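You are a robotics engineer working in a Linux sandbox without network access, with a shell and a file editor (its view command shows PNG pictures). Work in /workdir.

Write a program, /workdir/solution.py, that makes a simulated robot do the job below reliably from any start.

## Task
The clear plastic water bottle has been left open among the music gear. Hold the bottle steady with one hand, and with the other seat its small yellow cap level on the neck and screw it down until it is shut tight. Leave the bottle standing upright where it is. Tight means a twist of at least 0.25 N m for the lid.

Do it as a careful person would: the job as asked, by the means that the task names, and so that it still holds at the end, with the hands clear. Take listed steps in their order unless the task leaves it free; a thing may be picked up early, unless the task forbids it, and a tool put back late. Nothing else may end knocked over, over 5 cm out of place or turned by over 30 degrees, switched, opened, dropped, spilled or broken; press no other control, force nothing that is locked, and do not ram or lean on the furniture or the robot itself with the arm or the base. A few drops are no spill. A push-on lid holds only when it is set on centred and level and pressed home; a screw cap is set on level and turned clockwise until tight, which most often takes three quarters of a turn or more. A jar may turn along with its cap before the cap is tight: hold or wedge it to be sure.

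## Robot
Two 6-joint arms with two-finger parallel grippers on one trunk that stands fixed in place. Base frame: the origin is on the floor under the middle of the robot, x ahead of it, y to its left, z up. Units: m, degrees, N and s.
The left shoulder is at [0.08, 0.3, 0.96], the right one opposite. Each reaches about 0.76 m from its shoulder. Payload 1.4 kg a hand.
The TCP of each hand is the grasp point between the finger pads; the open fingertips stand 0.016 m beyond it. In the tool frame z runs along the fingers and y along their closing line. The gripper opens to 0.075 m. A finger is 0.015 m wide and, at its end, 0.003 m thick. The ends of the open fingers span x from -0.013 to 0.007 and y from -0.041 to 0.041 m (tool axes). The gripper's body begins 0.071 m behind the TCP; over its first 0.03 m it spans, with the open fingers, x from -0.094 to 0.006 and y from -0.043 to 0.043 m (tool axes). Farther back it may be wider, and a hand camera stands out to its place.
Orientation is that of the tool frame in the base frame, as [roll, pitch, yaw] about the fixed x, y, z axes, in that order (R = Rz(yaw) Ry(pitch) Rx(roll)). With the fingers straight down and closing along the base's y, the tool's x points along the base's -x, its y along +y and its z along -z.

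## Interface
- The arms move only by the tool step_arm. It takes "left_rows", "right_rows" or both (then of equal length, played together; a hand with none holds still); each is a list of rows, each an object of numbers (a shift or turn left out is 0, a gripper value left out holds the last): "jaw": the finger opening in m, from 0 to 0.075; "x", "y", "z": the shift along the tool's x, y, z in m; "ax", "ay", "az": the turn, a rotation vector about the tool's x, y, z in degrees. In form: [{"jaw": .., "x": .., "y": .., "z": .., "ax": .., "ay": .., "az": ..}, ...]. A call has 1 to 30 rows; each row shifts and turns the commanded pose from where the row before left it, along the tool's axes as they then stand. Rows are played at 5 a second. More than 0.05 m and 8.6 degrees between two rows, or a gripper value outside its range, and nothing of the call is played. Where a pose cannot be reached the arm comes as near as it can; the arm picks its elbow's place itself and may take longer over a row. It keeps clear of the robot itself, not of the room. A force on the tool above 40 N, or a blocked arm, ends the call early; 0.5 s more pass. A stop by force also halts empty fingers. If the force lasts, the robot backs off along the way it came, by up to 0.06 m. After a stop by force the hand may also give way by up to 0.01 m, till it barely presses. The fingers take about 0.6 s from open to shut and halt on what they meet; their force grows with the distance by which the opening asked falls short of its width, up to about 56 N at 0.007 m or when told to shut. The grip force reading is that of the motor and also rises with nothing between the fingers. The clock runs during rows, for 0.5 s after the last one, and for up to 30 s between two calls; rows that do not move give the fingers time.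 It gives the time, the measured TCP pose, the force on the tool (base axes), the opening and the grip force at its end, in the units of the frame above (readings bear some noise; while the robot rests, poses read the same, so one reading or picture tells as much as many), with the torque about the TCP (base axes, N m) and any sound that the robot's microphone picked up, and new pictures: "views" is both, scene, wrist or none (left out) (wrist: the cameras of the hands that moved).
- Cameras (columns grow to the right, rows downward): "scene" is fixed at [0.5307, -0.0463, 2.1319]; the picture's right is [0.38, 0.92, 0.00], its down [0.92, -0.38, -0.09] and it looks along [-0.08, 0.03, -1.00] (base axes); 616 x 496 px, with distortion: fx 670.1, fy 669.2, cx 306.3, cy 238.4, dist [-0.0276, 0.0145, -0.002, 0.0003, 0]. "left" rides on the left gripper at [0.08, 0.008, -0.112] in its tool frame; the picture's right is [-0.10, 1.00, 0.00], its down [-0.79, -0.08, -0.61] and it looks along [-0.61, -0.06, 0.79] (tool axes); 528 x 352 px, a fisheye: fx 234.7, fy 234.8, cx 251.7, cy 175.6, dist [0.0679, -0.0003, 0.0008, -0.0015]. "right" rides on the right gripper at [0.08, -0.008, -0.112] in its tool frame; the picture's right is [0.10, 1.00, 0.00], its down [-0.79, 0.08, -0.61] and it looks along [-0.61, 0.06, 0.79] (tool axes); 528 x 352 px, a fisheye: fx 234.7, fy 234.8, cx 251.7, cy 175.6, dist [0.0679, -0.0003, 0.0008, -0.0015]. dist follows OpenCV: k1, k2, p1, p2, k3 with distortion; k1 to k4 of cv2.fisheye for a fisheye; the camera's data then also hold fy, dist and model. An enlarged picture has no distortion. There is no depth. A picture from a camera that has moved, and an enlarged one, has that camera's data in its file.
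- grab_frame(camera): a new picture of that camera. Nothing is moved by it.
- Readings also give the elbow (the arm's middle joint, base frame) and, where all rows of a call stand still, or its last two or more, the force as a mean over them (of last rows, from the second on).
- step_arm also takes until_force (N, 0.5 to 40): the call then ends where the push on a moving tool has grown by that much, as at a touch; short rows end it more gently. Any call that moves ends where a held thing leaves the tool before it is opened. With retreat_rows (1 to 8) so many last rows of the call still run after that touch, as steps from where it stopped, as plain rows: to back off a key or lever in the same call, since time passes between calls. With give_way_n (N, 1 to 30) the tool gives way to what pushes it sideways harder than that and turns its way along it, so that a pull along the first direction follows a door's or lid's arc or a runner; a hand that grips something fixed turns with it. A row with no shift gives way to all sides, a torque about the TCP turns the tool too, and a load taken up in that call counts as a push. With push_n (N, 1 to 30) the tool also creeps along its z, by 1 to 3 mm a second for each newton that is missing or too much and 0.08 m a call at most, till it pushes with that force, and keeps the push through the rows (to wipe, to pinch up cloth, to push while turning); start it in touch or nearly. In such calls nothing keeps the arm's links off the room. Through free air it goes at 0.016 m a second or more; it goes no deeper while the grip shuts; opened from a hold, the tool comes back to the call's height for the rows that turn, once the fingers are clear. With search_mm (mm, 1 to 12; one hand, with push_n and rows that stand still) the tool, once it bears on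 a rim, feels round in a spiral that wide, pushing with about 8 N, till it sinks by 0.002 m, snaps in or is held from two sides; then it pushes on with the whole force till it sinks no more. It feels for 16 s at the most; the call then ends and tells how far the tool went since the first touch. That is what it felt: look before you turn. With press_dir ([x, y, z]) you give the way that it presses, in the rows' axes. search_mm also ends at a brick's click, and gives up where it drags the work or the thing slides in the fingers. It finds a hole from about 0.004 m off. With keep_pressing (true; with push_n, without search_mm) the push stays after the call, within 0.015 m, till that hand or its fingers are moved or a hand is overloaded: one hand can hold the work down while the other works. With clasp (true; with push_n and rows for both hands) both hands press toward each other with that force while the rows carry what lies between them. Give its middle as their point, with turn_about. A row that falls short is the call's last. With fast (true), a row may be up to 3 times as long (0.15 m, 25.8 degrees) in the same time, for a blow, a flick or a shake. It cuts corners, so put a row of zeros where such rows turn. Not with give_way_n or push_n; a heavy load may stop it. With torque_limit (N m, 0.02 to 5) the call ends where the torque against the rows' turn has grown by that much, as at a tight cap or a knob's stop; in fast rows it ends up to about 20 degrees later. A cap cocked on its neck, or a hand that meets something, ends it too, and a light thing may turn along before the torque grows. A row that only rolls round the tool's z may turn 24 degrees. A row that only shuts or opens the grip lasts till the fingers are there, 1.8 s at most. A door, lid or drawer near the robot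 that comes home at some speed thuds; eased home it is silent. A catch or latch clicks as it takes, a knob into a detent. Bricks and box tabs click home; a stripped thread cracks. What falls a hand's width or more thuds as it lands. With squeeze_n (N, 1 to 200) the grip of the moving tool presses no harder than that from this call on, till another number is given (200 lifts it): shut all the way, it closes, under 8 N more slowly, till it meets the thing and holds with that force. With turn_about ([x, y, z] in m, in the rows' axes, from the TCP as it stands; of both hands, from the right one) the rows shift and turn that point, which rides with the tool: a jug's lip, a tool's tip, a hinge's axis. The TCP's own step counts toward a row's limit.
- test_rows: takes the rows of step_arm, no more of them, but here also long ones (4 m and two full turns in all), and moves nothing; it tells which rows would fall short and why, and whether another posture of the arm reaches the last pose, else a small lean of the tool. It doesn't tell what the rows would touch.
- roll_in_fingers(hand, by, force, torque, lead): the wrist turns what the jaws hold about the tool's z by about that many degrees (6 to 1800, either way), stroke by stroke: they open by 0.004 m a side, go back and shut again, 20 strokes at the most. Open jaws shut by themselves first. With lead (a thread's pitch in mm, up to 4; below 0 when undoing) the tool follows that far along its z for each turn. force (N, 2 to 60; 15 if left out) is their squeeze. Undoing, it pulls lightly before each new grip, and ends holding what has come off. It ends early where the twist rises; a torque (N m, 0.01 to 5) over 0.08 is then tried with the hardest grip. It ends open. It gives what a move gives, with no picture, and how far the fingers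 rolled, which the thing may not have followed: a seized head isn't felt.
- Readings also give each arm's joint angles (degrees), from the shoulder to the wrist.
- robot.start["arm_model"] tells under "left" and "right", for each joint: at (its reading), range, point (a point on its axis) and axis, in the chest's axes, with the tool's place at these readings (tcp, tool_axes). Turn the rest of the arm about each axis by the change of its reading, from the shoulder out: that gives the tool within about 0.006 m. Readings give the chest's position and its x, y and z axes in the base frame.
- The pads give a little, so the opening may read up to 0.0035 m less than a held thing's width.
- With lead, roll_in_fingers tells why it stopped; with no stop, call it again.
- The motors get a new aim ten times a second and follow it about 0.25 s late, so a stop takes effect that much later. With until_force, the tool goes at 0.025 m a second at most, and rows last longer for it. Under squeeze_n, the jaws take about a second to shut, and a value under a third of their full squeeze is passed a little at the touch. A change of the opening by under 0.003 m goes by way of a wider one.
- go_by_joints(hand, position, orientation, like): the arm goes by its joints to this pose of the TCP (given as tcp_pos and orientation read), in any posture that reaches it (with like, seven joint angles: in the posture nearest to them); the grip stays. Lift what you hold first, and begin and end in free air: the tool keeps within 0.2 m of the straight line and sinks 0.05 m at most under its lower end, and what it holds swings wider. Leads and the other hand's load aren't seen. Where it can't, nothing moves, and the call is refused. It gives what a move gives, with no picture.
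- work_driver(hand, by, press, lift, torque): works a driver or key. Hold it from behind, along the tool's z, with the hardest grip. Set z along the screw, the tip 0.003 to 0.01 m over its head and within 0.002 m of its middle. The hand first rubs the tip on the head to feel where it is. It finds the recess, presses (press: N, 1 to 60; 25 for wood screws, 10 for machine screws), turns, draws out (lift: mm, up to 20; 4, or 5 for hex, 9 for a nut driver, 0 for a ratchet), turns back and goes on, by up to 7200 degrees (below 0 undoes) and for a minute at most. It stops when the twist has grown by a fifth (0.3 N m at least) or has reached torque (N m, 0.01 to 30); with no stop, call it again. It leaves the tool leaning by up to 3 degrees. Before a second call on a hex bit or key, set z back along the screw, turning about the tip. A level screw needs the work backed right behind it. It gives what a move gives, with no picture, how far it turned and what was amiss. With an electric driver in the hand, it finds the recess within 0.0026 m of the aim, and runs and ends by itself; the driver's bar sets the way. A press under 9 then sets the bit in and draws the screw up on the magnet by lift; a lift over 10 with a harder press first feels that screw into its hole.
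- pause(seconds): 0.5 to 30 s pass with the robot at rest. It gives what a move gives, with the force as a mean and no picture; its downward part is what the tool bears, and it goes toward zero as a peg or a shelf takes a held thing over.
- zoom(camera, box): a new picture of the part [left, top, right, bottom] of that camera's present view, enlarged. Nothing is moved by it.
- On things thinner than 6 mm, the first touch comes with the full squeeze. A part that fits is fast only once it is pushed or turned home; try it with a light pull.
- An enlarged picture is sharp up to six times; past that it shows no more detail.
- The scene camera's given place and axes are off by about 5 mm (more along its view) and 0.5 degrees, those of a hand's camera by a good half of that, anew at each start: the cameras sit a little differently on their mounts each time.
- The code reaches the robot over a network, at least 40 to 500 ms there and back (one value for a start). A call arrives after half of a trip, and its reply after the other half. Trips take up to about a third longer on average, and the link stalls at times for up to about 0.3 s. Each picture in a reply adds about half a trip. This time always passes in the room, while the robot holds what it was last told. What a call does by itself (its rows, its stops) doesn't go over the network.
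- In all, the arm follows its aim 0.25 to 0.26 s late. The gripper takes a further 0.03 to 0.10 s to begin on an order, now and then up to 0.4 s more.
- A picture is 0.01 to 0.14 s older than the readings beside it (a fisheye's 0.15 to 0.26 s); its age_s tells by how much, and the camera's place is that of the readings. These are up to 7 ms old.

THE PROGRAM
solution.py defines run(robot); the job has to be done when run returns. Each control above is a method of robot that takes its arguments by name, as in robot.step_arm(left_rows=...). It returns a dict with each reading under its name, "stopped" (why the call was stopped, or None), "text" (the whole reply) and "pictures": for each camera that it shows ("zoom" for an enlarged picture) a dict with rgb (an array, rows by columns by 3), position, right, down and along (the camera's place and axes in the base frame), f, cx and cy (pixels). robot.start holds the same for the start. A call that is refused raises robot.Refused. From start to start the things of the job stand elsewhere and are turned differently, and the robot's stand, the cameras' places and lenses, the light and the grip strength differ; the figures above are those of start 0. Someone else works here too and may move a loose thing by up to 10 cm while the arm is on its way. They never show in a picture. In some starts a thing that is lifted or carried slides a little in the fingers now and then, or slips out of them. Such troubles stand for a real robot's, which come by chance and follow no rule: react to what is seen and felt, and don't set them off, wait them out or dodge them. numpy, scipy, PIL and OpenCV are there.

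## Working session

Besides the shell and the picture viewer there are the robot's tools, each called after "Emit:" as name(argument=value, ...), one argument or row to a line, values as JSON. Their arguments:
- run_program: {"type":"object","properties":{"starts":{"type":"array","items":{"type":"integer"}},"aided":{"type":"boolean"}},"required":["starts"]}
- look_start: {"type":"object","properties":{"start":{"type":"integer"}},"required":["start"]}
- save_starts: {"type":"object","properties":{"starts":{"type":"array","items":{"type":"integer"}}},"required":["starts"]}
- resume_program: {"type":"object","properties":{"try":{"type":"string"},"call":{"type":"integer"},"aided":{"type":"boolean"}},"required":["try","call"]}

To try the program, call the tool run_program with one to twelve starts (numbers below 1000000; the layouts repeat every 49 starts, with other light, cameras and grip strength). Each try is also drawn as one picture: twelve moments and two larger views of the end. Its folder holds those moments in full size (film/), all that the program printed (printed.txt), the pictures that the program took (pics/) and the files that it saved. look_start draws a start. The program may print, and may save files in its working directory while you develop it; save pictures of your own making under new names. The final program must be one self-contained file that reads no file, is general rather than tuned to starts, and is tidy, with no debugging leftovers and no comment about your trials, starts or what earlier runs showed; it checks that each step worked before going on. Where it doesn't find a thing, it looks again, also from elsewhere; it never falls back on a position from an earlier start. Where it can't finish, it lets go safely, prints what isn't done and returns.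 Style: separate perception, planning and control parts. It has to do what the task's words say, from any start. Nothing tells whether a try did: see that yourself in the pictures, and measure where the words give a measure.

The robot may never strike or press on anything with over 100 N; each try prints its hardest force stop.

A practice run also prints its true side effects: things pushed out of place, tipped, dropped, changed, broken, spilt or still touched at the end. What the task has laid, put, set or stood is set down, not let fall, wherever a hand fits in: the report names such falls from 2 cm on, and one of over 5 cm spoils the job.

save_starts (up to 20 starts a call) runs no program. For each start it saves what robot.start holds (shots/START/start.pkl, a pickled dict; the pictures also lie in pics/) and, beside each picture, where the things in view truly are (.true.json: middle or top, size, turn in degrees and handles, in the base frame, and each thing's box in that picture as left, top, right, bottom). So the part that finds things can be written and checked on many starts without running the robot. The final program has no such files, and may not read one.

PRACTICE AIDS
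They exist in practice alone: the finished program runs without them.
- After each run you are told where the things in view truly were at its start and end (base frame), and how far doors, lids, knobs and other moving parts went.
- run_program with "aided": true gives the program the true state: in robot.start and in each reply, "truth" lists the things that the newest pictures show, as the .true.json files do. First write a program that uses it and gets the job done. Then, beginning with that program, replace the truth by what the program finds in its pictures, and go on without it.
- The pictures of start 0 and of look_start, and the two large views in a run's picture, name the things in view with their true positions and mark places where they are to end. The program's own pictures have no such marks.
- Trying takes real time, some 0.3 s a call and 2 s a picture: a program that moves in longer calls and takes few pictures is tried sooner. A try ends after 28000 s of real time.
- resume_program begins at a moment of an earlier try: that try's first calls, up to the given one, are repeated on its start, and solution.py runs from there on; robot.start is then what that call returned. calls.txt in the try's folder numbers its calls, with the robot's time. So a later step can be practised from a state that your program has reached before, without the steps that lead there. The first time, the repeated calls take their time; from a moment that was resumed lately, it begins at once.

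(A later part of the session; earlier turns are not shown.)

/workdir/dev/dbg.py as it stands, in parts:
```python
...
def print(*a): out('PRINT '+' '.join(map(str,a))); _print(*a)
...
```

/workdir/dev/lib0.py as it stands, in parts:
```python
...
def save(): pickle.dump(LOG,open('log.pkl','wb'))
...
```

View /workdir/runs/053_start934202/film.png

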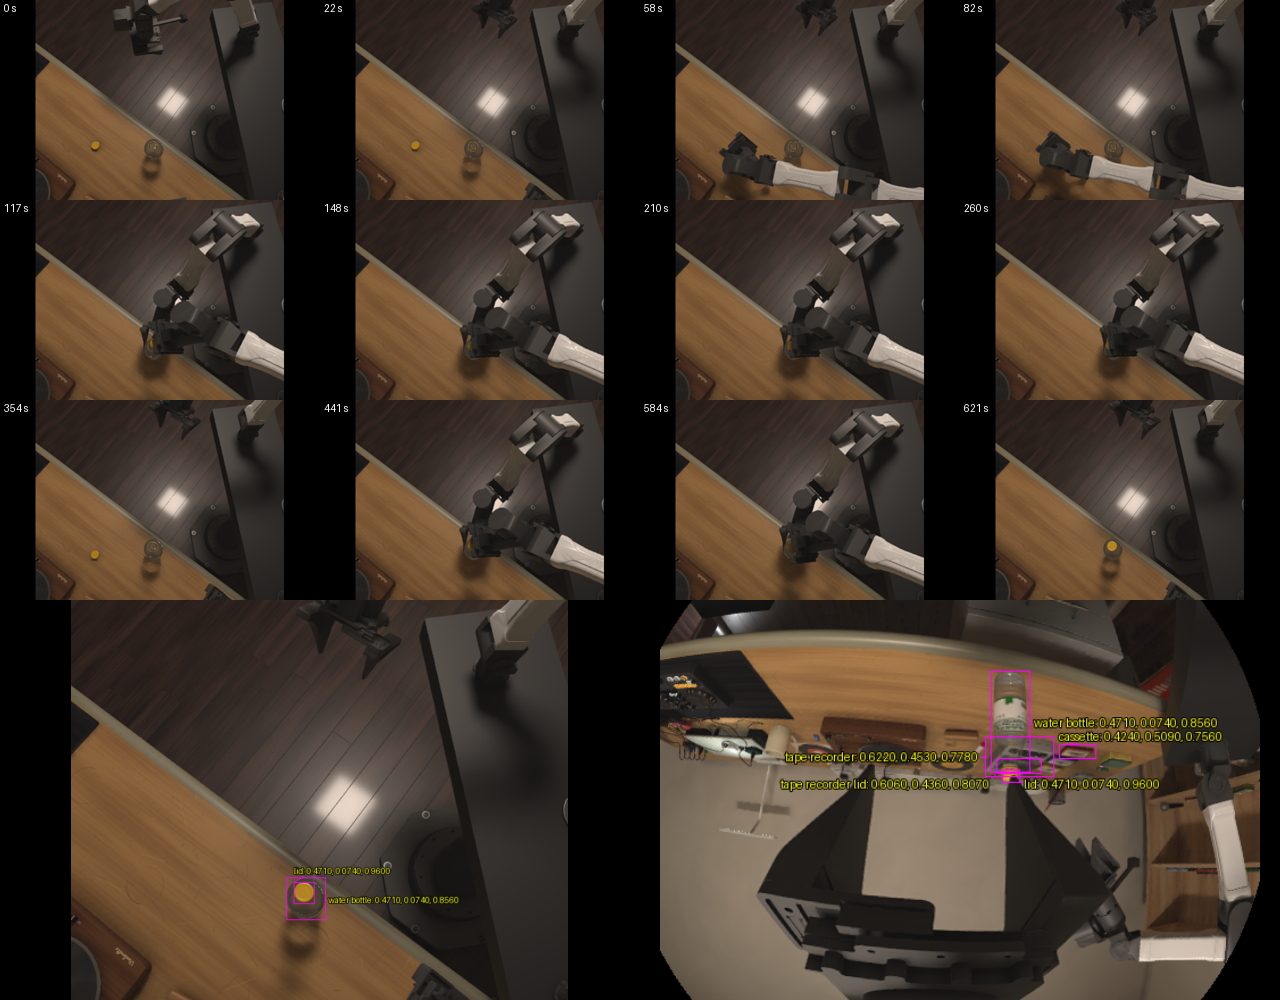

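```bash
cd /workdir && sed -n 930,1489p solution.py
```

```text
        sinking = np.linspace(0.2, 1.0, 16) * (turns(beyond)[1][1] + JOINT_PLAY[1])
        self.play([arm_chain(self.hand, aimed + angle * SHOULDER)[2] for angle in sinking])


# ---------------------------------------------------------------- control: the cameras

class Camera:
    """The fixed camera, or the one that rides on an arm."""

    def __init__(self, link, name, arm=None):
        self.link, self.name, self.arm = link, name, arm
        self.first_view = View(link.start["pictures"][name])
        self.first_pose = arm.pose if arm else None
        self.mount_error, self.mount_support = np.zeros(3), 0.0

    def offset(self):
        return -self.arm.pose.R @ self.mount_error if self.arm else 0.0

    def hold_still(self):
        """A picture is older than the readings that give the camera's place, so it may not be taken on the move."""
        if self.arm:
            self.arm.rest()

    def wide(self, shift=0.0):
        self.hold_still()
        return View(self.link.call("grab_frame", camera=self.name)["pictures"][self.name], self.offset() + shift)

    def close_up(self, point, radius):
        """An enlarged picture of a ball round the point, or None if that is out of view."""
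        self.hold_still()
        view = self.first_view
        if self.arm:
            point = self.first_pose.point(self.arm.pose.inverse().point(point) + self.mount_error)
        pixel = view.project(point)
        if (point - view.eye) @ view.axes[2] < 0.03 or not view.shows(pixel, 0):
            return None
        half = np.clip(radius * view.scale(point), view.size[0] / 12, view.size[1] / 2 - 1)
        pixel = np.clip(pixel, half, view.size - 1 - half)
        box = [int(round(value)) for value in (*(pixel - half), *(pixel + half))]
        return View(self.link.call("zoom", camera=self.name, box=box)["pictures"]["zoom"], self.offset())

    def calibrate(self):
        """Learn from the fingers how far the camera sits off its stated place."""
        self.hold_still()
        tool = self.arm.pose
        fit = fit_outline(self.close_up(tool.p, 0.055), partial(finger_outline, gap=self.arm.gap), tool, 0.0, 0.012, 0.01, 0.3)
        if fit.support > self.mount_support:
            self.mount_error, self.mount_support = self.mount_error + tool.inverse().point(fit.pose.p), fit.support

    def measure(self, outline, prior, height, radius, reach, tilt, least=FAIR_SUPPORT):
        """The pose of a thing near the hand, or None."""
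        view = self.close_up(prior.point(height * UP), radius + reach)
        return None if view is None else found(view, outline, prior, height, reach, tilt, least)

    def sight(self, mark, prior, reach=0.012):
        """From afar: the fit of the cap or the bottle if it stands at about this pose, else None."""
        if mark is not CAP and self.arm:
            mark, reach = LABEL, reach + 0.015
        middle = prior.point(mark.height * UP)
        view = self.close_up(middle, max(0.05, mark.width / 2 + reach))
        if view is None:
            return None
        depth, errors = (0.12 * np.linalg.norm(middle - view.eye), (0.05, 0.025)) if self.arm else (0.04, (0.009, 0.03))
        fit = fit_outline(view, mark.outline, prior, mark.height, reach, depth, 4.0)
        fit.foot = at_height(view, fit.pose.point(mark.height * UP), TABLE_Z + mark.height, *errors) - mark.height * UP
        return fit if fit.support >= FAIR_SUPPORT else None

    def search(self, mark, not_at=None):
        """From afar: the best fit of the cap or the bottle anywhere on the desk but in line with a given point."""
        view = None if self.arm else self.close_up(np.array([np.mean(SEARCH_X), 0.0, TABLE_Z + 0.15]), 0.25)
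        view, fits = view or self.wide(), []
        for spot in yellow_spots(view, mark, 5):
            if not_at is None or np.linalg.norm(np.cross(unit(spot - view.eye), not_at - view.eye)) > 0.012:
                fits += filter(None, [self.sight(mark, upright(spot - mark.height * UP))])
                if fits and fits[-1].support > SURE_SUPPORT:
                    break
        return max(fits, key=lambda fit: fit.support, default=None)


# ---------------------------------------------------------------- the job

PINCH_SQUEEZE, TWIST_SQUEEZE, HOLD_SQUEEZE = 25, 35, 30
DESK_DIP, NECK_DIP = 0.8, 0.35
CAP_GAPS, BOTTLE_GAPS = (0.027, 0.034), (0.054, 0.066)
# The twist is read with the wrist's friction in it, about 0.12 N m.
FIRM_TWIST, HARD_TWIST = 0.45, 0.65
CLOCKWISE, TURN_STEP, THREAD_TURN, LONGEST_TURN = -1, 8.0, 330.0, 600.0
# The neck's distance from the camera is the least sure measure, so each new seating takes it for a little more or less.
DEPTH_TRIALS = (0.0005, -0.001, 0.002, 0.0, -0.0025, 0.0035, 0.001, -0.0015)
HOVER, LOWEST_RIM = LIP_HEIGHT + 0.007, RIM_TIGHT - 0.003
# How far a hand's readings and the fixed camera may disagree about a place.
DISAGREEMENT = 0.03
ATTEMPTS = 8


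def grips(arm, gaps):
    return arm.jaw == 0.0 and gaps[0] < arm.gap < gaps[1]


def offset_of(seat):
    """How far off the bottle's axis (m) and how aslant (degrees) a cap with this pose in the bottle's frame is."""
    return np.hypot(*seat.p[:2]), angle_between(seat.axis, UP)


def centred(bottle, cap):
    """The bottle's pose, moved under the cap if that is round the neck: the cap shows better than the ring."""
    x, y, rim = bottle.inverse().point(cap.p)
    return bottle.moved(bottle.R @ [x, y, 0.0]) if rim < ROUND_NECK and np.hypot(x, y) < 0.01 else bottle


class Job:
    """The steps of the job. Each hand works in the frame of its own readings, on what its own camera shows."""

    def __init__(self, robot):
        link = Link(robot)
        self.arms = {hand: Arm(link, hand) for hand in HANDS}
        self.cameras = {hand: Camera(link, hand, self.arms[hand]) for hand in HANDS}
        self.scene = Camera(link, "scene")
        self.foot = self.cap_place = None     # where the bottle and the cap stand on the desk
        self.errors = {}                      # how the readings of each hand shift and tilt the cap there
        self.watch = {}                       # how cameras at rest saw the bottle
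        self.pinch = self.grasp = None        # how the cap was taken, and its pose in that hand while it is held
        self.origin = None                    # the cap's pose on the desk, as that hand saw it
        self.neck = self.hold_azimuth = None  # the bottle's pose as that hand sees it, and whence the other holds it
        self.seat = None                      # the cap's pose in the bottle's frame
        self.stroke = self.turned = 0.0       # the angle of a stroke, and how far the cap has been turned in all
        self.ready = self.cap_on = self.tight = False

    @property
    def desk(self):
        return Desk(self.cap_place, self.foot, self.errors)

    @property
    def capper(self):
        return self.arms[self.pinch.hand]

    @property
    def holder(self):
        return self.arms[other(self.pinch.hand)]

    def work(self):
        if not self.ready:
            self.get_ready()
        self.fetch_cap()
        self.capper.move(waiting_pose(self.pinch.hand, self.foot, self.pinch.lean))
        if not self.cap_on and not grips(self.capper, CAP_GAPS):
            raise Trouble("the cap has slipped from the fingers")
        self.hold_bottle()
        self.cap_bottle()

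    # ------------------------------------------------------------ looking round

    def get_ready(self):
        for hand, arm in self.arms.items():
            arm.anchor()
            arm.move(arm.pose.moved(max(TABLE_Z + 0.23 - arm.pose.p[2], 0.0) * UP), 0.04)
            for azimuth in (0, -30, 30):
                arm.move(Pose(np.array([0.38, side_of(hand) * 0.27, 1.1]), tool_axes(azimuth, 62)), 0.04, LOOSE_OPENING)
                self.cameras[hand].calibrate()
                if self.cameras[hand].mount_support > 0.85:
                    break
            arm.move(lookout_pose(hand, 0), 0.04)
        self.ready = True

    def survey(self, mark, hands, not_at=None):
        """The foot of the cap or the bottle, found by the fixed camera or else by these hands from post after post."""
        fit = self.scene.search(mark, not_at)
        if fit is not None and fit.support < SURE_SUPPORT:
            if not any(self.cameras[hand].sight(mark, upright(fit.foot), 0.03) for hand in hands):
                fit = None
        for post, hand in product(range(len(LOOKOUTS)), hands):
            if fit is None:
                self.arms[hand].enter(lookout_pose(hand, post), 0.04)
                fit = self.cameras[hand].search(mark, not_at)
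                if fit is not None:
                    fit.foot -= self.error_of(self.cameras[hand], RING if mark is CAP else CAP)
                self.arms[hand].leave()
        return None if fit is None else fit.foot

    def error_of(self, camera, mark):
        """How far a hand's camera places a thing from where the fixed camera does; nothing if they do not both see it."""
        sure = self.scene.search(mark)
        seen = sure and camera.sight(mark, upright(sure.foot), 0.035)
        return seen.foot - sure.foot if seen else 0.0

    def find_bottle(self, hands, cap):
        """Find the bottle, and do not take the cap at the given point for its ring."""
        foot = self.survey(CAPPED_RING, hands) if self.cap_on else self.survey(RING, hands, cap)
        if foot is None:
            raise Trouble("the bottle is not to be seen")
        self.foot = foot

    def watch_bottle(self, idle_hand):
        """Note how the cameras that are to stay put see the bottle."""
        fits = {camera: camera.sight(RING, upright(self.foot), 0.025) for camera in (self.scene, self.cameras[idle_hand])}
        self.watch = {camera: fit for camera, fit in fits.items() if fit is not None}

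    def check_bottle(self):
        """The bottle may be hidden by the hand, but it may not show anywhere else than before."""
        for camera, before in self.watch.items():
            now = camera.sight(RING, before.pose)
            if now is not None and np.linalg.norm(now.foot - before.foot) < 0.015:
                return
        for camera, before in self.watch.items():
            now = camera.search(RING, self.cap_place + CAP.height * UP)
            if now is not None and np.linalg.norm(now.foot - before.foot) > 0.015:
                raise Trouble("the bottle has been moved")

    def bottle_stands(self):
        return any(camera.sight(RING, upright(self.foot), 0.025) for camera in (self.scene, *self.cameras.values()))

    # ------------------------------------------------------------ the cap on the desk

    def fetch_cap(self):
        """Take the cap with a hand that can put it on; first shift it if it lies where that hand cannot get at it."""
        for _ in range(3):
            on_bottle = None if self.neck is None else self.foot + LIP_HEIGHT * UP
            place = self.survey(CAP, () if self.cap_on else HANDS, on_bottle)
            self.cap_on = place is None and on_bottle is not None
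            if self.cap_on:
                return
            if place is None:
                raise Trouble("the cap is not to be seen")
            self.cap_place, self.turned = place, 0.0
            self.find_bottle(HANDS, place + CAP.height * UP)
            margin, pinch = self.desk.plan_pick(place)
            if margin < ENOUGH and self.shift_cap(max(margin + 0.002, SCANT)):
                continue
            if margin < SCANT:
                break
            self.take_cap(pinch, SHORTS[:1])
            self.capper.leave()
            return
        self.errors.clear()
        raise Trouble("no hand can get at the cap")

    def shift_cap(self, least):
        """Shift the cap to a better spot if there is one, and a pinch of at least this margin; tell whether there was."""
        margin, pinch = self.desk.plan_shift()
        is_clear = self.bare_desk_test()
        spot = self.desk.plan_spot(pinch, is_clear) if margin >= least else None
        if spot is None:
            return False
        self.take_cap(pinch, SHORTS)
        better = self.desk.plan_spot(self.pinch, is_clear)
        self.put_cap_down(spot if better is None else better)
        self.capper.move(lookout_pose(pinch.hand, 0), 0.04)
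        return True

    def bare_desk_test(self):
        """A test whether any camera shows bare desk along a way; each picture is aligned by the cap in it."""
        tests = []
        for camera in (self.scene, *self.cameras.values()):
            fit = self.grasp is None and camera.sight(CAP, upright(self.cap_place), 0.035)
            tests.append(bare_desk(camera.wide(self.cap_place - fit.pose.p if fit else 0.0), self.cap_place, self.foot))
        return lambda way: any(test(way) for test in tests)

    def take_cap(self, pinch, shorts):
        """Come down on the cap look by look. The last looks, from the side and in the hand's shadow, only refine its place."""
        arm, camera = self.arms[pinch.hand], self.cameras[pinch.hand]
        planned = min(self.desk.margin(pinch, self.cap_place), ENOUGH)
        high, low = self.desk.plan_approach(pinch, self.cap_place)
        self.watch_bottle(other(pinch.hand))
        arm.move(high, 0.04, PINCH_OPENING)
        self.check_bottle()
        arm.enter(low, 0.025)
        self.check_bottle()
        cap = upright(self.cap_place + 0.008 * UP)
        for reach, tilt, swing, lift in ((0.035, 7.0, 12, LOOK_LIFT), (0.008, 4.0, 6, 0.018)):
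            cap = camera.measure(cap_outline, cap, CAP.height, 0.022, reach, tilt, CAP_SUPPORT)
            if cap is None:
                raise Trouble("the cap is no longer where it was seen")
            pinch = self.adapt(pinch, cap, swing, shorts, planned - 0.006)
            arm.enter(pinch.pose(cap).moved(lift * UP), 0.007)
        for swing, lift in ((2, 0.004), (0, 0.0)):
            seen = camera.measure(cap_side_outline, cap, CAP.height, 0.022, 0.007, 2.0)
            cap = cap if seen is None else Pose(seen.p, cap.R)
            pinch = self.adapt(pinch, cap, swing, shorts, planned - 0.015)
            if lift:
                arm.enter(pinch.pose(cap).moved(lift * UP), 0.005)
        self.pinch, self.origin = pinch, cap
        self.close_on(cap, pinch.pose(cap), PINCH_SQUEEZE, DESK_DIP)

    def adapt(self, pinch, cap, swing, shorts, least):
        """Note how the hand sees the cap, and swing the pinch by up to so many degrees to keep the least margin given."""
        self.errors[pinch.hand] = cap.moved(-self.cap_place)
        choices = product(pinch.azimuth + np.arange(-swing, swing + 1, 2), shorts)
        pinches = [replace(pinch, azimuth=azimuth, short=short) for azimuth, short in choices]
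        margin, pinch = self.desk.best_pinch(pinches, self.cap_place)
        if margin < max(least, SCANT):
            raise Trouble(f"the cap lies too far for this pinch of the {pinch.hand} hand")
        return pinch

    def close_on(self, cap, tool, squeeze, dip):
        """Go the last bit to this tool pose and pinch the cap."""
        arm = self.capper
        arm.move(tool, 0.0025)
        arm.settle(tool, 0.0015, 0.0012)
        if arm.pose.gap_to(tool)[0] > 0.0045:
            raise Trouble("the hand does not get to the cap")
        arm.grip(squeeze, dip)
        if not grips(arm, CAP_GAPS):
            raise Trouble("the fingers missed the cap")
        self.grasp = arm.pose.inverse() @ cap

    def put_cap_down(self, spot):
        """Carry the cap low over the desk to a spot and set it down there."""
        arm = self.capper
        target = placing(arm.pose, self.grasp, self.origin.moved(spot - self.cap_place))
        arm.move(arm.pose.moved((target.p[2] + SLIDE_LIFT - arm.pose.p[2]) * UP), 0.005)
        arm.move(target.moved(SLIDE_LIFT * UP), 0.012)
        arm.way_in = [*self.desk.plan_approach(self.pinch, spot), target.moved(0.03 * UP)]
        arm.move(target, 0.003, press=0.006)
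        arm.release(PINCH_OPENING)
        self.grasp, self.cap_place = None, spot
        arm.leave()

    # ------------------------------------------------------------ the bottle

    def hold_bottle(self):
        for _ in range(3):
            try:
                return self.take_bottle()
            except Trouble as trouble:
                print(f"Looking for the bottle again: {trouble}.")
                self.release_bottle()
                self.find_bottle([self.holder.hand], self.grasp and self.capper.pose.point(self.grasp.p))
                if capping_margin(self.pinch.hand, self.pinch.lean, self.foot) < ENOUGH:
                    break
                self.capper.move(waiting_pose(self.pinch.hand, self.foot, self.pinch.lean))
        raise Trouble("the bottle could not be taken hold of")

    def take_bottle(self):
        arm, camera = self.holder, self.cameras[self.holder.hand]
        _, azimuth = plan_hold(arm.hand, self.foot)
        bottle = upright(self.foot)
        arm.move(within_reach(arm.hand, hold_pose(bottle, azimuth, 0.075, 0.17)), 0.04, WIDE_OPENING)
        bottle = camera.measure(ring_outline, bottle.moved(0.01 * UP), RING.height, 0.02, 0.045, 6.0)
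        for back, stride, reach, tilt in ((HOLD_RUN_UP, 0.025, 0.022, 6.0), (0.045, 0.008, 0.007, 3.0)):
            if bottle is not None:
                arm.enter(hold_pose(bottle, azimuth, back), stride)
                bottle = camera.measure(bottle_outline, bottle, 0.125, 0.085, reach, tilt)
        if bottle is None:
            raise Trouble("the bottle is no longer where it was seen")
        arm.way_in[-1] = hold_pose(bottle, azimuth, HOLD_RUN_UP)
        for back, across in ((0.035, 0.002), (0.0, 0.0015)):
            arm.move(hold_pose(bottle, azimuth, back), 0.008)
            arm.settle(hold_pose(bottle, azimuth, back), across, 0.004)
        arm.grip(HOLD_SQUEEZE)
        if not grips(arm, BOTTLE_GAPS):
            raise Trouble("the fingers missed the bottle")
        self.hold_azimuth = azimuth
        held = np.append(arm.pose.p[:2], TABLE_Z)
        fit = self.scene.sight(RING, upright(held), DISAGREEMENT)
        self.foot = next(foot for foot in (fit.foot if fit else self.foot, held) if np.linalg.norm(foot - held) < DISAGREEMENT)

    def release_bottle(self):
        self.holder.release(WIDE_OPENING)
        self.holder.leave()
        self.holder.move(lookout_pose(self.holder.hand, 0), 0.04)

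    # ------------------------------------------------------------ the cap on the bottle

    def cap_bottle(self):
        self.come_over_neck()
        if self.cap_on:
            self.pinch_again(CLOCKWISE)
        for farther in DEPTH_TRIALS:
            if not self.cap_on:
                self.line_cap_up()
                self.lower_cap(farther)
            if self.is_seated() and self.screw_cap():
                return
            self.lift_cap_off()
        raise Trouble("the cap does not take the thread")

    def look_at_neck(self, reach=0.006):
        """Measure anew the bottle's pose and the cap's, in the hand or on the neck."""
        self.capper.rest()
        camera, tool = self.cameras[self.pinch.hand], self.capper.pose
        for widen in (1.0, 2.0):
            neck = camera.measure(ring_outline, self.neck, RING.height, 0.022, widen * reach, 3.0 * widen)
            if neck is None:
                continue
            cap, roll = (neck @ self.seat, 3.0) if self.grasp is None else (between_pads(tool @ self.grasp, tool), 0.1)
            cap = camera.measure(cap_side_outline, cap, CAP.height, 0.02, 0.005 * widen, (roll * widen, 5.0 * widen), CAP_SUPPORT)
            if cap is not None and neck.inverse().point(cap.p)[2] > LOWEST_RIM:
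                self.neck = centred(neck, cap)
                self.seat, self.grasp = self.neck.inverse() @ cap, self.grasp and tool.inverse() @ cap
                return
        if neck is not None and self.grasp is None:
            self.cap_on = False
        raise Trouble(f"the {'cap' if neck else 'neck'} is not where it should be")

    def over_neck(self, height):
        """The tool's pose that has the held cap on the bottle's axis, with its rim at this height."""
        return placing(self.capper.pose, self.grasp, self.neck @ upright(height * UP))

    def stroke_start(self, tools, least=0.0, wanted=SHORT_STROKE):
        """Choose the next stroke from these tool poses round the neck; return the pose with which it begins."""
        self.stroke, start = plan_stroke(self.pinch.hand, tools, self.neck, self.hold_azimuth, wanted)
        if self.stroke < least:
            raise Trouble("the neck is out of reach")
        return start

    def come_over_neck(self):
        arm = self.capper
        ring = self.foot + self.origin.p - self.cap_place + RING.height * UP
        self.neck = upright(ring - RING.height * self.origin.axis, self.origin.axis)
        self.seat = upright(RIM_SEATED * UP)
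        start = self.stroke_start([replace(self.pinch, bank=0.0).pose(self.neck, LIP_HEIGHT)])
        for lift in (0.055, 0.035):
            arm.enter(within_reach(arm.hand, start.moved(lift * UP - 0.01 * heading(azimuth_of(start.axis)))), 0.02)
        self.look_at_neck(0.022)

    def line_cap_up(self):
        """Bring the held cap level and centred just over the neck."""
        arm = self.capper
        target = self.stroke_start([self.over_neck(HOVER)])
        if self.seat.p[2] > HOVER + 0.01:
            target = target.moved(0.008 * self.neck.axis)
        for _ in range(5):
            arm.move(target, 0.004)
            arm.settle(target, 0.002, 0.0025)
            self.look_at_neck()
            off, slant = offset_of(self.seat)
            if off < 0.003 and slant < 2.0 and abs(self.seat.p[2] - HOVER) < 0.0035:
                return
            target = self.over_neck(HOVER)

    def lower_cap(self, farther):
        """Land the cap on the neck, a little short since pressing slides it outward. If it goes in, press it onto the thread."""
        arm, sight = self.capper, azimuth_of(self.capper.pose.axis)
        outward = unit(heading(sight) + heading(natural_azimuth(arm.hand, self.neck.p)))
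        self.cap_on = True
        arm.land(self.grasp.p, self.neck.point(LIP_HEIGHT * UP) + farther * heading(sight) - 0.001 * outward, 0.007)
        self.look_at_neck()
        for press in (0.003, 0.008, 0.012):
            if self.is_seated() or self.seat.p[2] > ROUND_NECK or offset_of(self.seat)[1] > 5.0:
                return
            arm.move(self.over_neck(RIM_SEATED), 0.0015, press=press)
            self.look_at_neck()

    def is_seated(self, height=RIM_SEATED):
        off, slant = offset_of(self.seat)
        return self.seat.p[2] < height + 0.0013 and off < 0.004 and slant < 6.0

    def twist(self, sense):
        """Turn the cap through one stroke; tell whether it came to resist."""
        if not grips(self.holder, BOTTLE_GAPS):
            raise Trouble("the bottle is no longer held")
        arm, start, twists = self.capper, self.capper.pose, []
        angles = np.linspace(0.0, self.stroke, int(np.ceil(self.stroke / TURN_STEP)) + 1)
        for before, angle in zip(angles, angles[1:]):
            path = [start.spun(self.neck, sense * part) for part in np.linspace(before, angle, 3)[1:]]
            arm.trace(path, press=0.005 if sense == CLOCKWISE else 0.0)
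            self.turned -= sense * (angle - before)
            twists.append(arm.reading("torque") @ self.neck.axis)
            if twists[-1] > HARD_TWIST or sum(twist > FIRM_TWIST for twist in twists) >= 3:
                return True
        return False

    def open_pinch(self):
        """Let go of the cap on the neck, and look how it sits."""
        self.neck = self.neck.moved((self.capper.pose @ self.grasp).p - (self.neck @ self.seat).p)
        self.capper.release(LOOSE_OPENING)
        self.grasp = None
        self.look_at_neck()

    def pinch_again(self, sense):
        """Swing the open hand round the cap on the neck, and pinch it for a stroke in this sense."""
        arm = self.capper
        tools = [Pinch(arm.hand, 0.0, lean).pose(self.neck, self.seat.p[2]) for lean in TURN_LEANS]
        start = self.stroke_start(tools, SHORT_STROKE, FAIR_STROKE)
        start = self.neck.inverse() @ start.spun(self.neck, 0.0 if sense == CLOCKWISE else -self.stroke)
        arm.move(self.neck @ start.moved(0.003 * UP), 0.004, LOOSE_OPENING)
        self.look_at_neck(0.008)
        self.close_on(self.neck @ self.seat, self.neck @ start, TWIST_SQUEEZE, NECK_DIP)

    def screw_cap(self):
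        """Turn stroke by stroke until the cap resists; tell whether it then sits level and all the way down."""
        while True:
            resists = self.twist(CLOCKWISE)
            self.open_pinch()
            self.tight = resists and self.is_seated(RIM_TIGHT)
            if self.tight:
                return True
            if resists or self.turned > LONGEST_TURN:
                self.pinch_again(-CLOCKWISE)
                return False
            self.pinch_again(CLOCKWISE)

    def lift_cap_off(self):
        """Turn the cap back as far as it may have been screwed on, and lift it off the neck."""
        self.turned = min(self.turned, THREAD_TURN)
        while self.turned > 0:
            self.twist(-CLOCKWISE)
            self.open_pinch()
            self.pinch_again(-CLOCKWISE if self.turned > 0 else CLOCKWISE)
        self.turned = 0.0
        self.capper.move(self.capper.pose.moved((LIP_HEIGHT + 0.01 - self.seat.p[2]) * self.neck.axis), 0.003)
        self.look_at_neck()
        if self.seat.p[2] < LIP_HEIGHT:
            raise Trouble("the cap does not come off the neck")
        self.cap_on = False

    # ------------------------------------------------------------ ending

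    def put_cap_back(self):
        """Set the held cap down where it came from, or on bare desk nearby if the bottle is now too close to that."""
        spot = self.desk.plan_return(self.pinch, self.bare_desk_test())
        for pose in self.desk.plan_approach(self.pinch, spot):
            self.capper.move(pose, 0.025)
        self.put_cap_down(spot)

    def withdraw(self):
        """Leave the cap on the neck or on the desk and the bottle standing, and take the hands away."""
        if self.pinch is not None:
            arm = self.capper
            carried = self.grasp is not None and grips(arm, CAP_GAPS) and not self.cap_on
            if carried and arm.pose.point(self.grasp.p)[2] > self.origin.p[2] + 1.5 * SLIDE_LIFT:
                arm.leave()
                arm.move(lookout_pose(arm.hand, 0))
                self.release_bottle()
                self.put_cap_back()
            self.grasp = None
            arm.release(PINCH_OPENING)
            if arm.way_in:
                arm.move(arm.pose.moved(np.clip(arm.way_in[-1].p[2] - arm.pose.p[2], 0.0, 0.025) * UP), 0.008)
            arm.leave()
            arm.move(lookout_pose(arm.hand, 0), 0.04)
            self.release_bottle()
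        for hand, arm in self.arms.items():
            arm.leave()
            if self.ready:
                arm.move(lookout_pose(hand, 0), 0.04)


def attempt(step):
    """Tell whether a step worked, and say why if it did not. A fit that breaks down counts as a setback too."""
    try:
        step()
    except (Trouble, ValueError, cv2.error) as trouble:
        print(f"Setback: {trouble}.")
        return False
    return True


def run(robot):
    job = Job(robot)
    for _ in range(ATTEMPTS):
        attempt(job.work)
        hands_clear = any(attempt(job.withdraw) for _ in range(3))
        if job.tight or not hands_clear:
            break
    print("The cap is screwed on tight." if job.tight else "Not done: the cap is not screwed on tight.")
    if not hands_clear:
        print("Not done: the hands could not be taken clear.")
    elif job.foot is not None:
        print("The bottle stands free." if job.bottle_stands() else "Not done: the bottle is not seen standing in its place.")
```

```bash
cd /workdir && ls runs/053_start934202/pics | grep png | wc -l; ls runs/053_start934202/pics | grep png | head -5; awk '{printf "%s:%s:%s ", $1,$2,substr($4,1,2)} NR%25==0{print ""}' runs/053_start934202/calls.txt | sed -n 5,12p; cat dev/build.sh; cat dev/sum.sh; grep -n "#D" src/*.py | cut -c1-220
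```

```text
128
000_left.png
000_right.png
000_scene.png
006_zoom.png
014_zoom.png
101:145.2:pa 102:145.6:zo 103:146.2:zo 104:148.1:st 105:149.4:pa 106:149.8:zo 107:150.5:zo 108:152.2:st 109:153.5:st 110:154.8:st 111:158.8:st 112:160.1:pa 113:160.4:zo 114:161.1:zo 115:163.2:st 116:164.6:pa 117:164.9:zo 118:165.6:zo 119:167.5:st 120:168.8:pa 121:169.2:zo 122:169.9:zo 123:171.4:st 124:172.7:st 125:176.8:st 
126:178.3:pa 127:178.6:zo 128:179.3:zo 129:181.4:st 130:182.7:pa 131:183.1:zo 132:183.7:zo 133:185.6:st 134:186.9:pa 135:187.3:zo 136:187.9:zo 137:189.7:st 138:190.9:st 139:192.2:st 140:193.4:st 141:194.6:st 142:198.7:st 143:200.1:pa 144:200.4:zo 145:201.1:zo 146:203.1:st 147:204.4:pa 148:204.8:zo 149:205.4:zo 150:207.3:st 
151:208.7:pa 152:209.1:zo 153:209.7:zo 154:211.4:st 155:212.7:st 156:213.9:st 157:215.1:st 158:219.1:st 159:220.5:pa 160:220.8:zo 161:221.4:zo 162:223.5:st 163:224.9:pa 164:225.3:zo 165:226.0:zo 166:227.7:st 167:229.1:pa 168:229.4:zo 169:230.0:zo 170:231.7:st 171:232.9:st 172:234.1:st 173:235.4:st 174:236.6:st 175:237.8:st 
176:239.1:st 177:240.3:st 178:241.8:st 179:243.1:st 180:244.3:st 181:245.5:st 182:246.8:st 183:248.1:st 184:249.4:st 185:250.6:st 186:251.9:st 187:256.0:st 188:257.3:pa 189:257.7:zo 190:258.3:zo 191:260.4:st 192:261.7:pa 193:262.3:zo 194:262.9:zo 195:265.0:st 196:266.4:pa 197:266.7:zo 198:267.3:zo 199:268.9:st 200:270.1:st 
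201:271.4:st 202:272.6:st 203:273.9:st 204:277.9:st 205:279.3:pa 206:279.6:zo 207:280.2:zo 208:282.3:st 209:283.7:pa 210:284.0:zo 211:284.6:zo 212:286.5:st 213:287.8:pa 214:288.1:zo 215:288.8:zo 216:290.4:st 217:291.7:st 218:295.7:st 219:297.1:pa 220:297.4:zo 221:297.9:zo 222:300.0:st 223:301.3:pa 224:301.6:zo 225:302.2:zo 
226:304.4:st 227:306.4:st 228:308.9:st 229:310.1:st 230:311.4:st 231:313.6:st 232:316.1:st 233:318.6:st 234:319.0:gr 235:320.5:pa 236:320.9:gr 237:322.4:pa 238:322.8:gr 239:326.7:st 240:329.7:st 241:332.4:st 242:334.2:st 243:336.1:st 244:337.3:st 245:338.9:st 246:340.6:st 247:342.5:st 248:345.5:st 249:348.2:st 250:349.4:st 
251:350.7:st 252:351.9:st 253:352.3:zo 254:352.9:zo 255:353.5:zo 256:354.1:zo 257:354.8:zo 258:356.9:pa 259:357.2:zo 260:361.3:st 261:361.6:zo 262:365.0:st 263:365.4:zo 264:367.1:pa 265:367.4:zo 266:369.6:st 267:370.9:pa 268:371.3:zo 269:373.8:st 270:375.1:pa 271:375.5:zo 272:377.7:st 273:379.0:pa 274:379.3:zo 275:381.1:st 
276:382.3:st 277:383.6:st 278:385.2:st 279:386.9:st 280:388.7:st 281:390.1:st 282:391.9:st 283:393.4:st 284:396.4:st 285:398.8:st 286:401.3:st 287:402.6:pa 288:402.9:zo 289:406.6:st 290:407.9:pa 291:408.2:zo 292:412.0:st 293:413.3:pa 294:414.7:pa 295:415.0:zo 296:416.8:st 297:418.9:st 298:420.1:st 299:421.8:st 300:422.2:zo 
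#!/bin/bash
# build.sh [extra.py]: debug build;  build.sh final: clean build
cd /workdir
if [ "$1" = final ]; then cat src/[a-f]*.py | grep -v '#D$' > solution.py
else cat src/[a-f]*.py dev/dbg.py ${1:+dev/$1} > solution.py; fi
python3 -m py_compile solution.py && wc -l solution.py
#!/bin/bash
# sum.sh RUN [starts...]
cd /workdir; r=$1; shift
for d in $( [ $# -gt 0 ] && for s in "$@"; do echo runs/${r}_start$s; done || ls -d runs/${r}_start*); do echo "== $d"
grep -h ' plan \|shift\|PRINT\|TEXT\|STOP' $d/trace.txt | cut -c1-170
grep -h TRUTH $d/trace.txt | grep -v 'lid.*0\.7[6-9][0-9]*\] tilt [0-9]$\|lid.*0\.8[0-9]*\] tilt [0-9]$'
echo -n "  min support: "; for o in cap_outline ring_outline cap_side_outline bottle_outline; do echo -n "$o $(grep -h " fit $o" $d/trace.txt | awk '{print $5}' | sort -n | head -1) "; done
echo " lineups $(grep -c 'line up' $d/trace.txt) presses $(grep -c ' seated' $d/trace.txt) settles $(grep -c ' settle ' $d/trace.txt)"
echo -n "  twist: "; grep '  turn' $d/trace.txt | tail -8 | sed 's/.*turn \([0-9]*\) T\[[^ ]* [^ ]* \([^]]*\)\].*/\1:\2/' | tr '\n' ' '; echo "n=$(grep -c '  turn' $d/trace.txt)"; grep ' neck ' $d/trace.txt | tail -1
done
src/b_percep.py:281:    say('fit', outline.__name__, fit.support, fit.pose.p, fit.pose.p - prior.p, np.radians(fit.pose.axis[:2] * 3.283))  #D
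src/e_ctrl.py:79:                say('rest', self.pose.p - before.p)  #D
src/e_ctrl.py:88:        say('anchored', self.pose.p - self.aim.p)  #D
src/e_ctrl.py:102:        was = self.pose  #D
src/e_ctrl.py:104:        leads(self, was, path, press)  #D
src/e_ctrl.py:149:            there or say('settle', -miss)  #D
src/e_ctrl.py:176:            say('aiming %.2f %.2f %.2f' % tuple(left[[0, 1, 3]]))  #D
src/e_ctrl.py:244:        say('sight', self.name, mark.outline.__name__, fit.support, prior.p, fit.pose.p, fit.foot)  #D
src/f_job.py:85:            say('calibrated', hand, self.cameras[hand].mount_support, self.cameras[hand].mount_error)  #D
src/f_job.py:102:        say('survey', 'cap' if mark is CAP else 'bottle', fit and fit.foot, true=True)  #D
src/f_job.py:152:            say('plan', margin, pinch)  #D
src/f_job.py:168:        say('shift', margin, pinch, spot)  #D
src/f_job.py:194:        rep(arm, 'low')  #D
src/f_job.py:218:        say('replan', margin, pinch, 'slack', slack(pinch.hand, pinch.pose(cap)))  #D
src/f_job.py:228:        rep(arm, 'at cap', tool)  #D
src/f_job.py:232:        rep(arm, 'pinched', tool)  #D
src/f_job.py:245:        rep(arm, 'set down', target)  #D
src/f_job.py:274:                rep(arm, 'run-up', hold_pose(bottle, azimuth, back))  #D
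src/f_job.py:282:        rep(arm, 'at bottle', hold_pose(bottle, azimuth))  #D
src/f_job.py:284:        rep(arm, 'holding')  #D
src/f_job.py:291:        say('held', self.foot, true=True)  #D
src/f_job.py:324:                seat = neck.inverse() @ cap  #D
src/f_job.py:325:                say('neck', seat.p, np.radians(seat.axis[:2] * 3.283), 'h', tool.inverse().point(cap.p), true=True)  #D
src/f_job.py:342:        say('stroke', self.stroke, 'az %.0f lean %.0f slack %.0f' % (azimuth_of(start.axis), angle_between(start.axis, -self.neck.axis), 1e3 * slack(self.pinch.hand, start)))  #D
src/f_job.py:364:            rep(arm, 'line up', target)  #D
src/f_job.py:373:        snap(self)  #D
src/f_job.py:378:        rep(arm, 'seated')  #D
src/f_job.py:384:            rep(arm, 'seated')  #D
src/f_job.py:402:            turned(self, angle)  #D
src/f_job.py:489:        if STOP_AT_TROUBLE: raise  #D
```

```bash
cd /workdir && python3 - <<'E'
from PIL import Image, ImageDraw
import os
d='runs/053_start934202/pics'
fs=sorted(f for f in os.listdir(d) if f.endswith('.png'))
print(' '.join(f[:3] for f in fs))
sel=[f for f in fs if 80<=int(f[:3])<=225]
print(len(sel))
sel=sel[:40]
W=190
im=Image.new('RGB',(W*8,W*((len(sel)+7)//8)))
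for i,f in enumerate(sel):
    p=Image.open(os.path.join(d,f)).resize((W,W)); ImageDraw.Draw(p).text((3,3),f[:3],fill=(255,255,255))
    im.paste(p,((i%8)*W,(i//8)*W))
im.save('dev/m_934202.png')
E
```

```text
000 000 000 006 014 016 017 018 019 021 023 026 028 032 037 038 039 040 041 044 047 049 052 055 059 063 081 085 088 096 101 102 106 107 110 111 121 122 125 126 130 131 138 139 142 143 147 148 154 155 158 159 163 164 173 174 177 178 181 182 190 192 195 196 199 200 222 223 227 228 231 232 241 242 245 246 249 250 256 257 260 261 271 273 275 291 292 293 294 296 298 300 302 304 307 311 314 329 332 336 342 346 347 352 353 357 359 377 378 391 392 396 397 413 414 418 419 435 436 440 441 457 458 462 463 472 473 486
42
```

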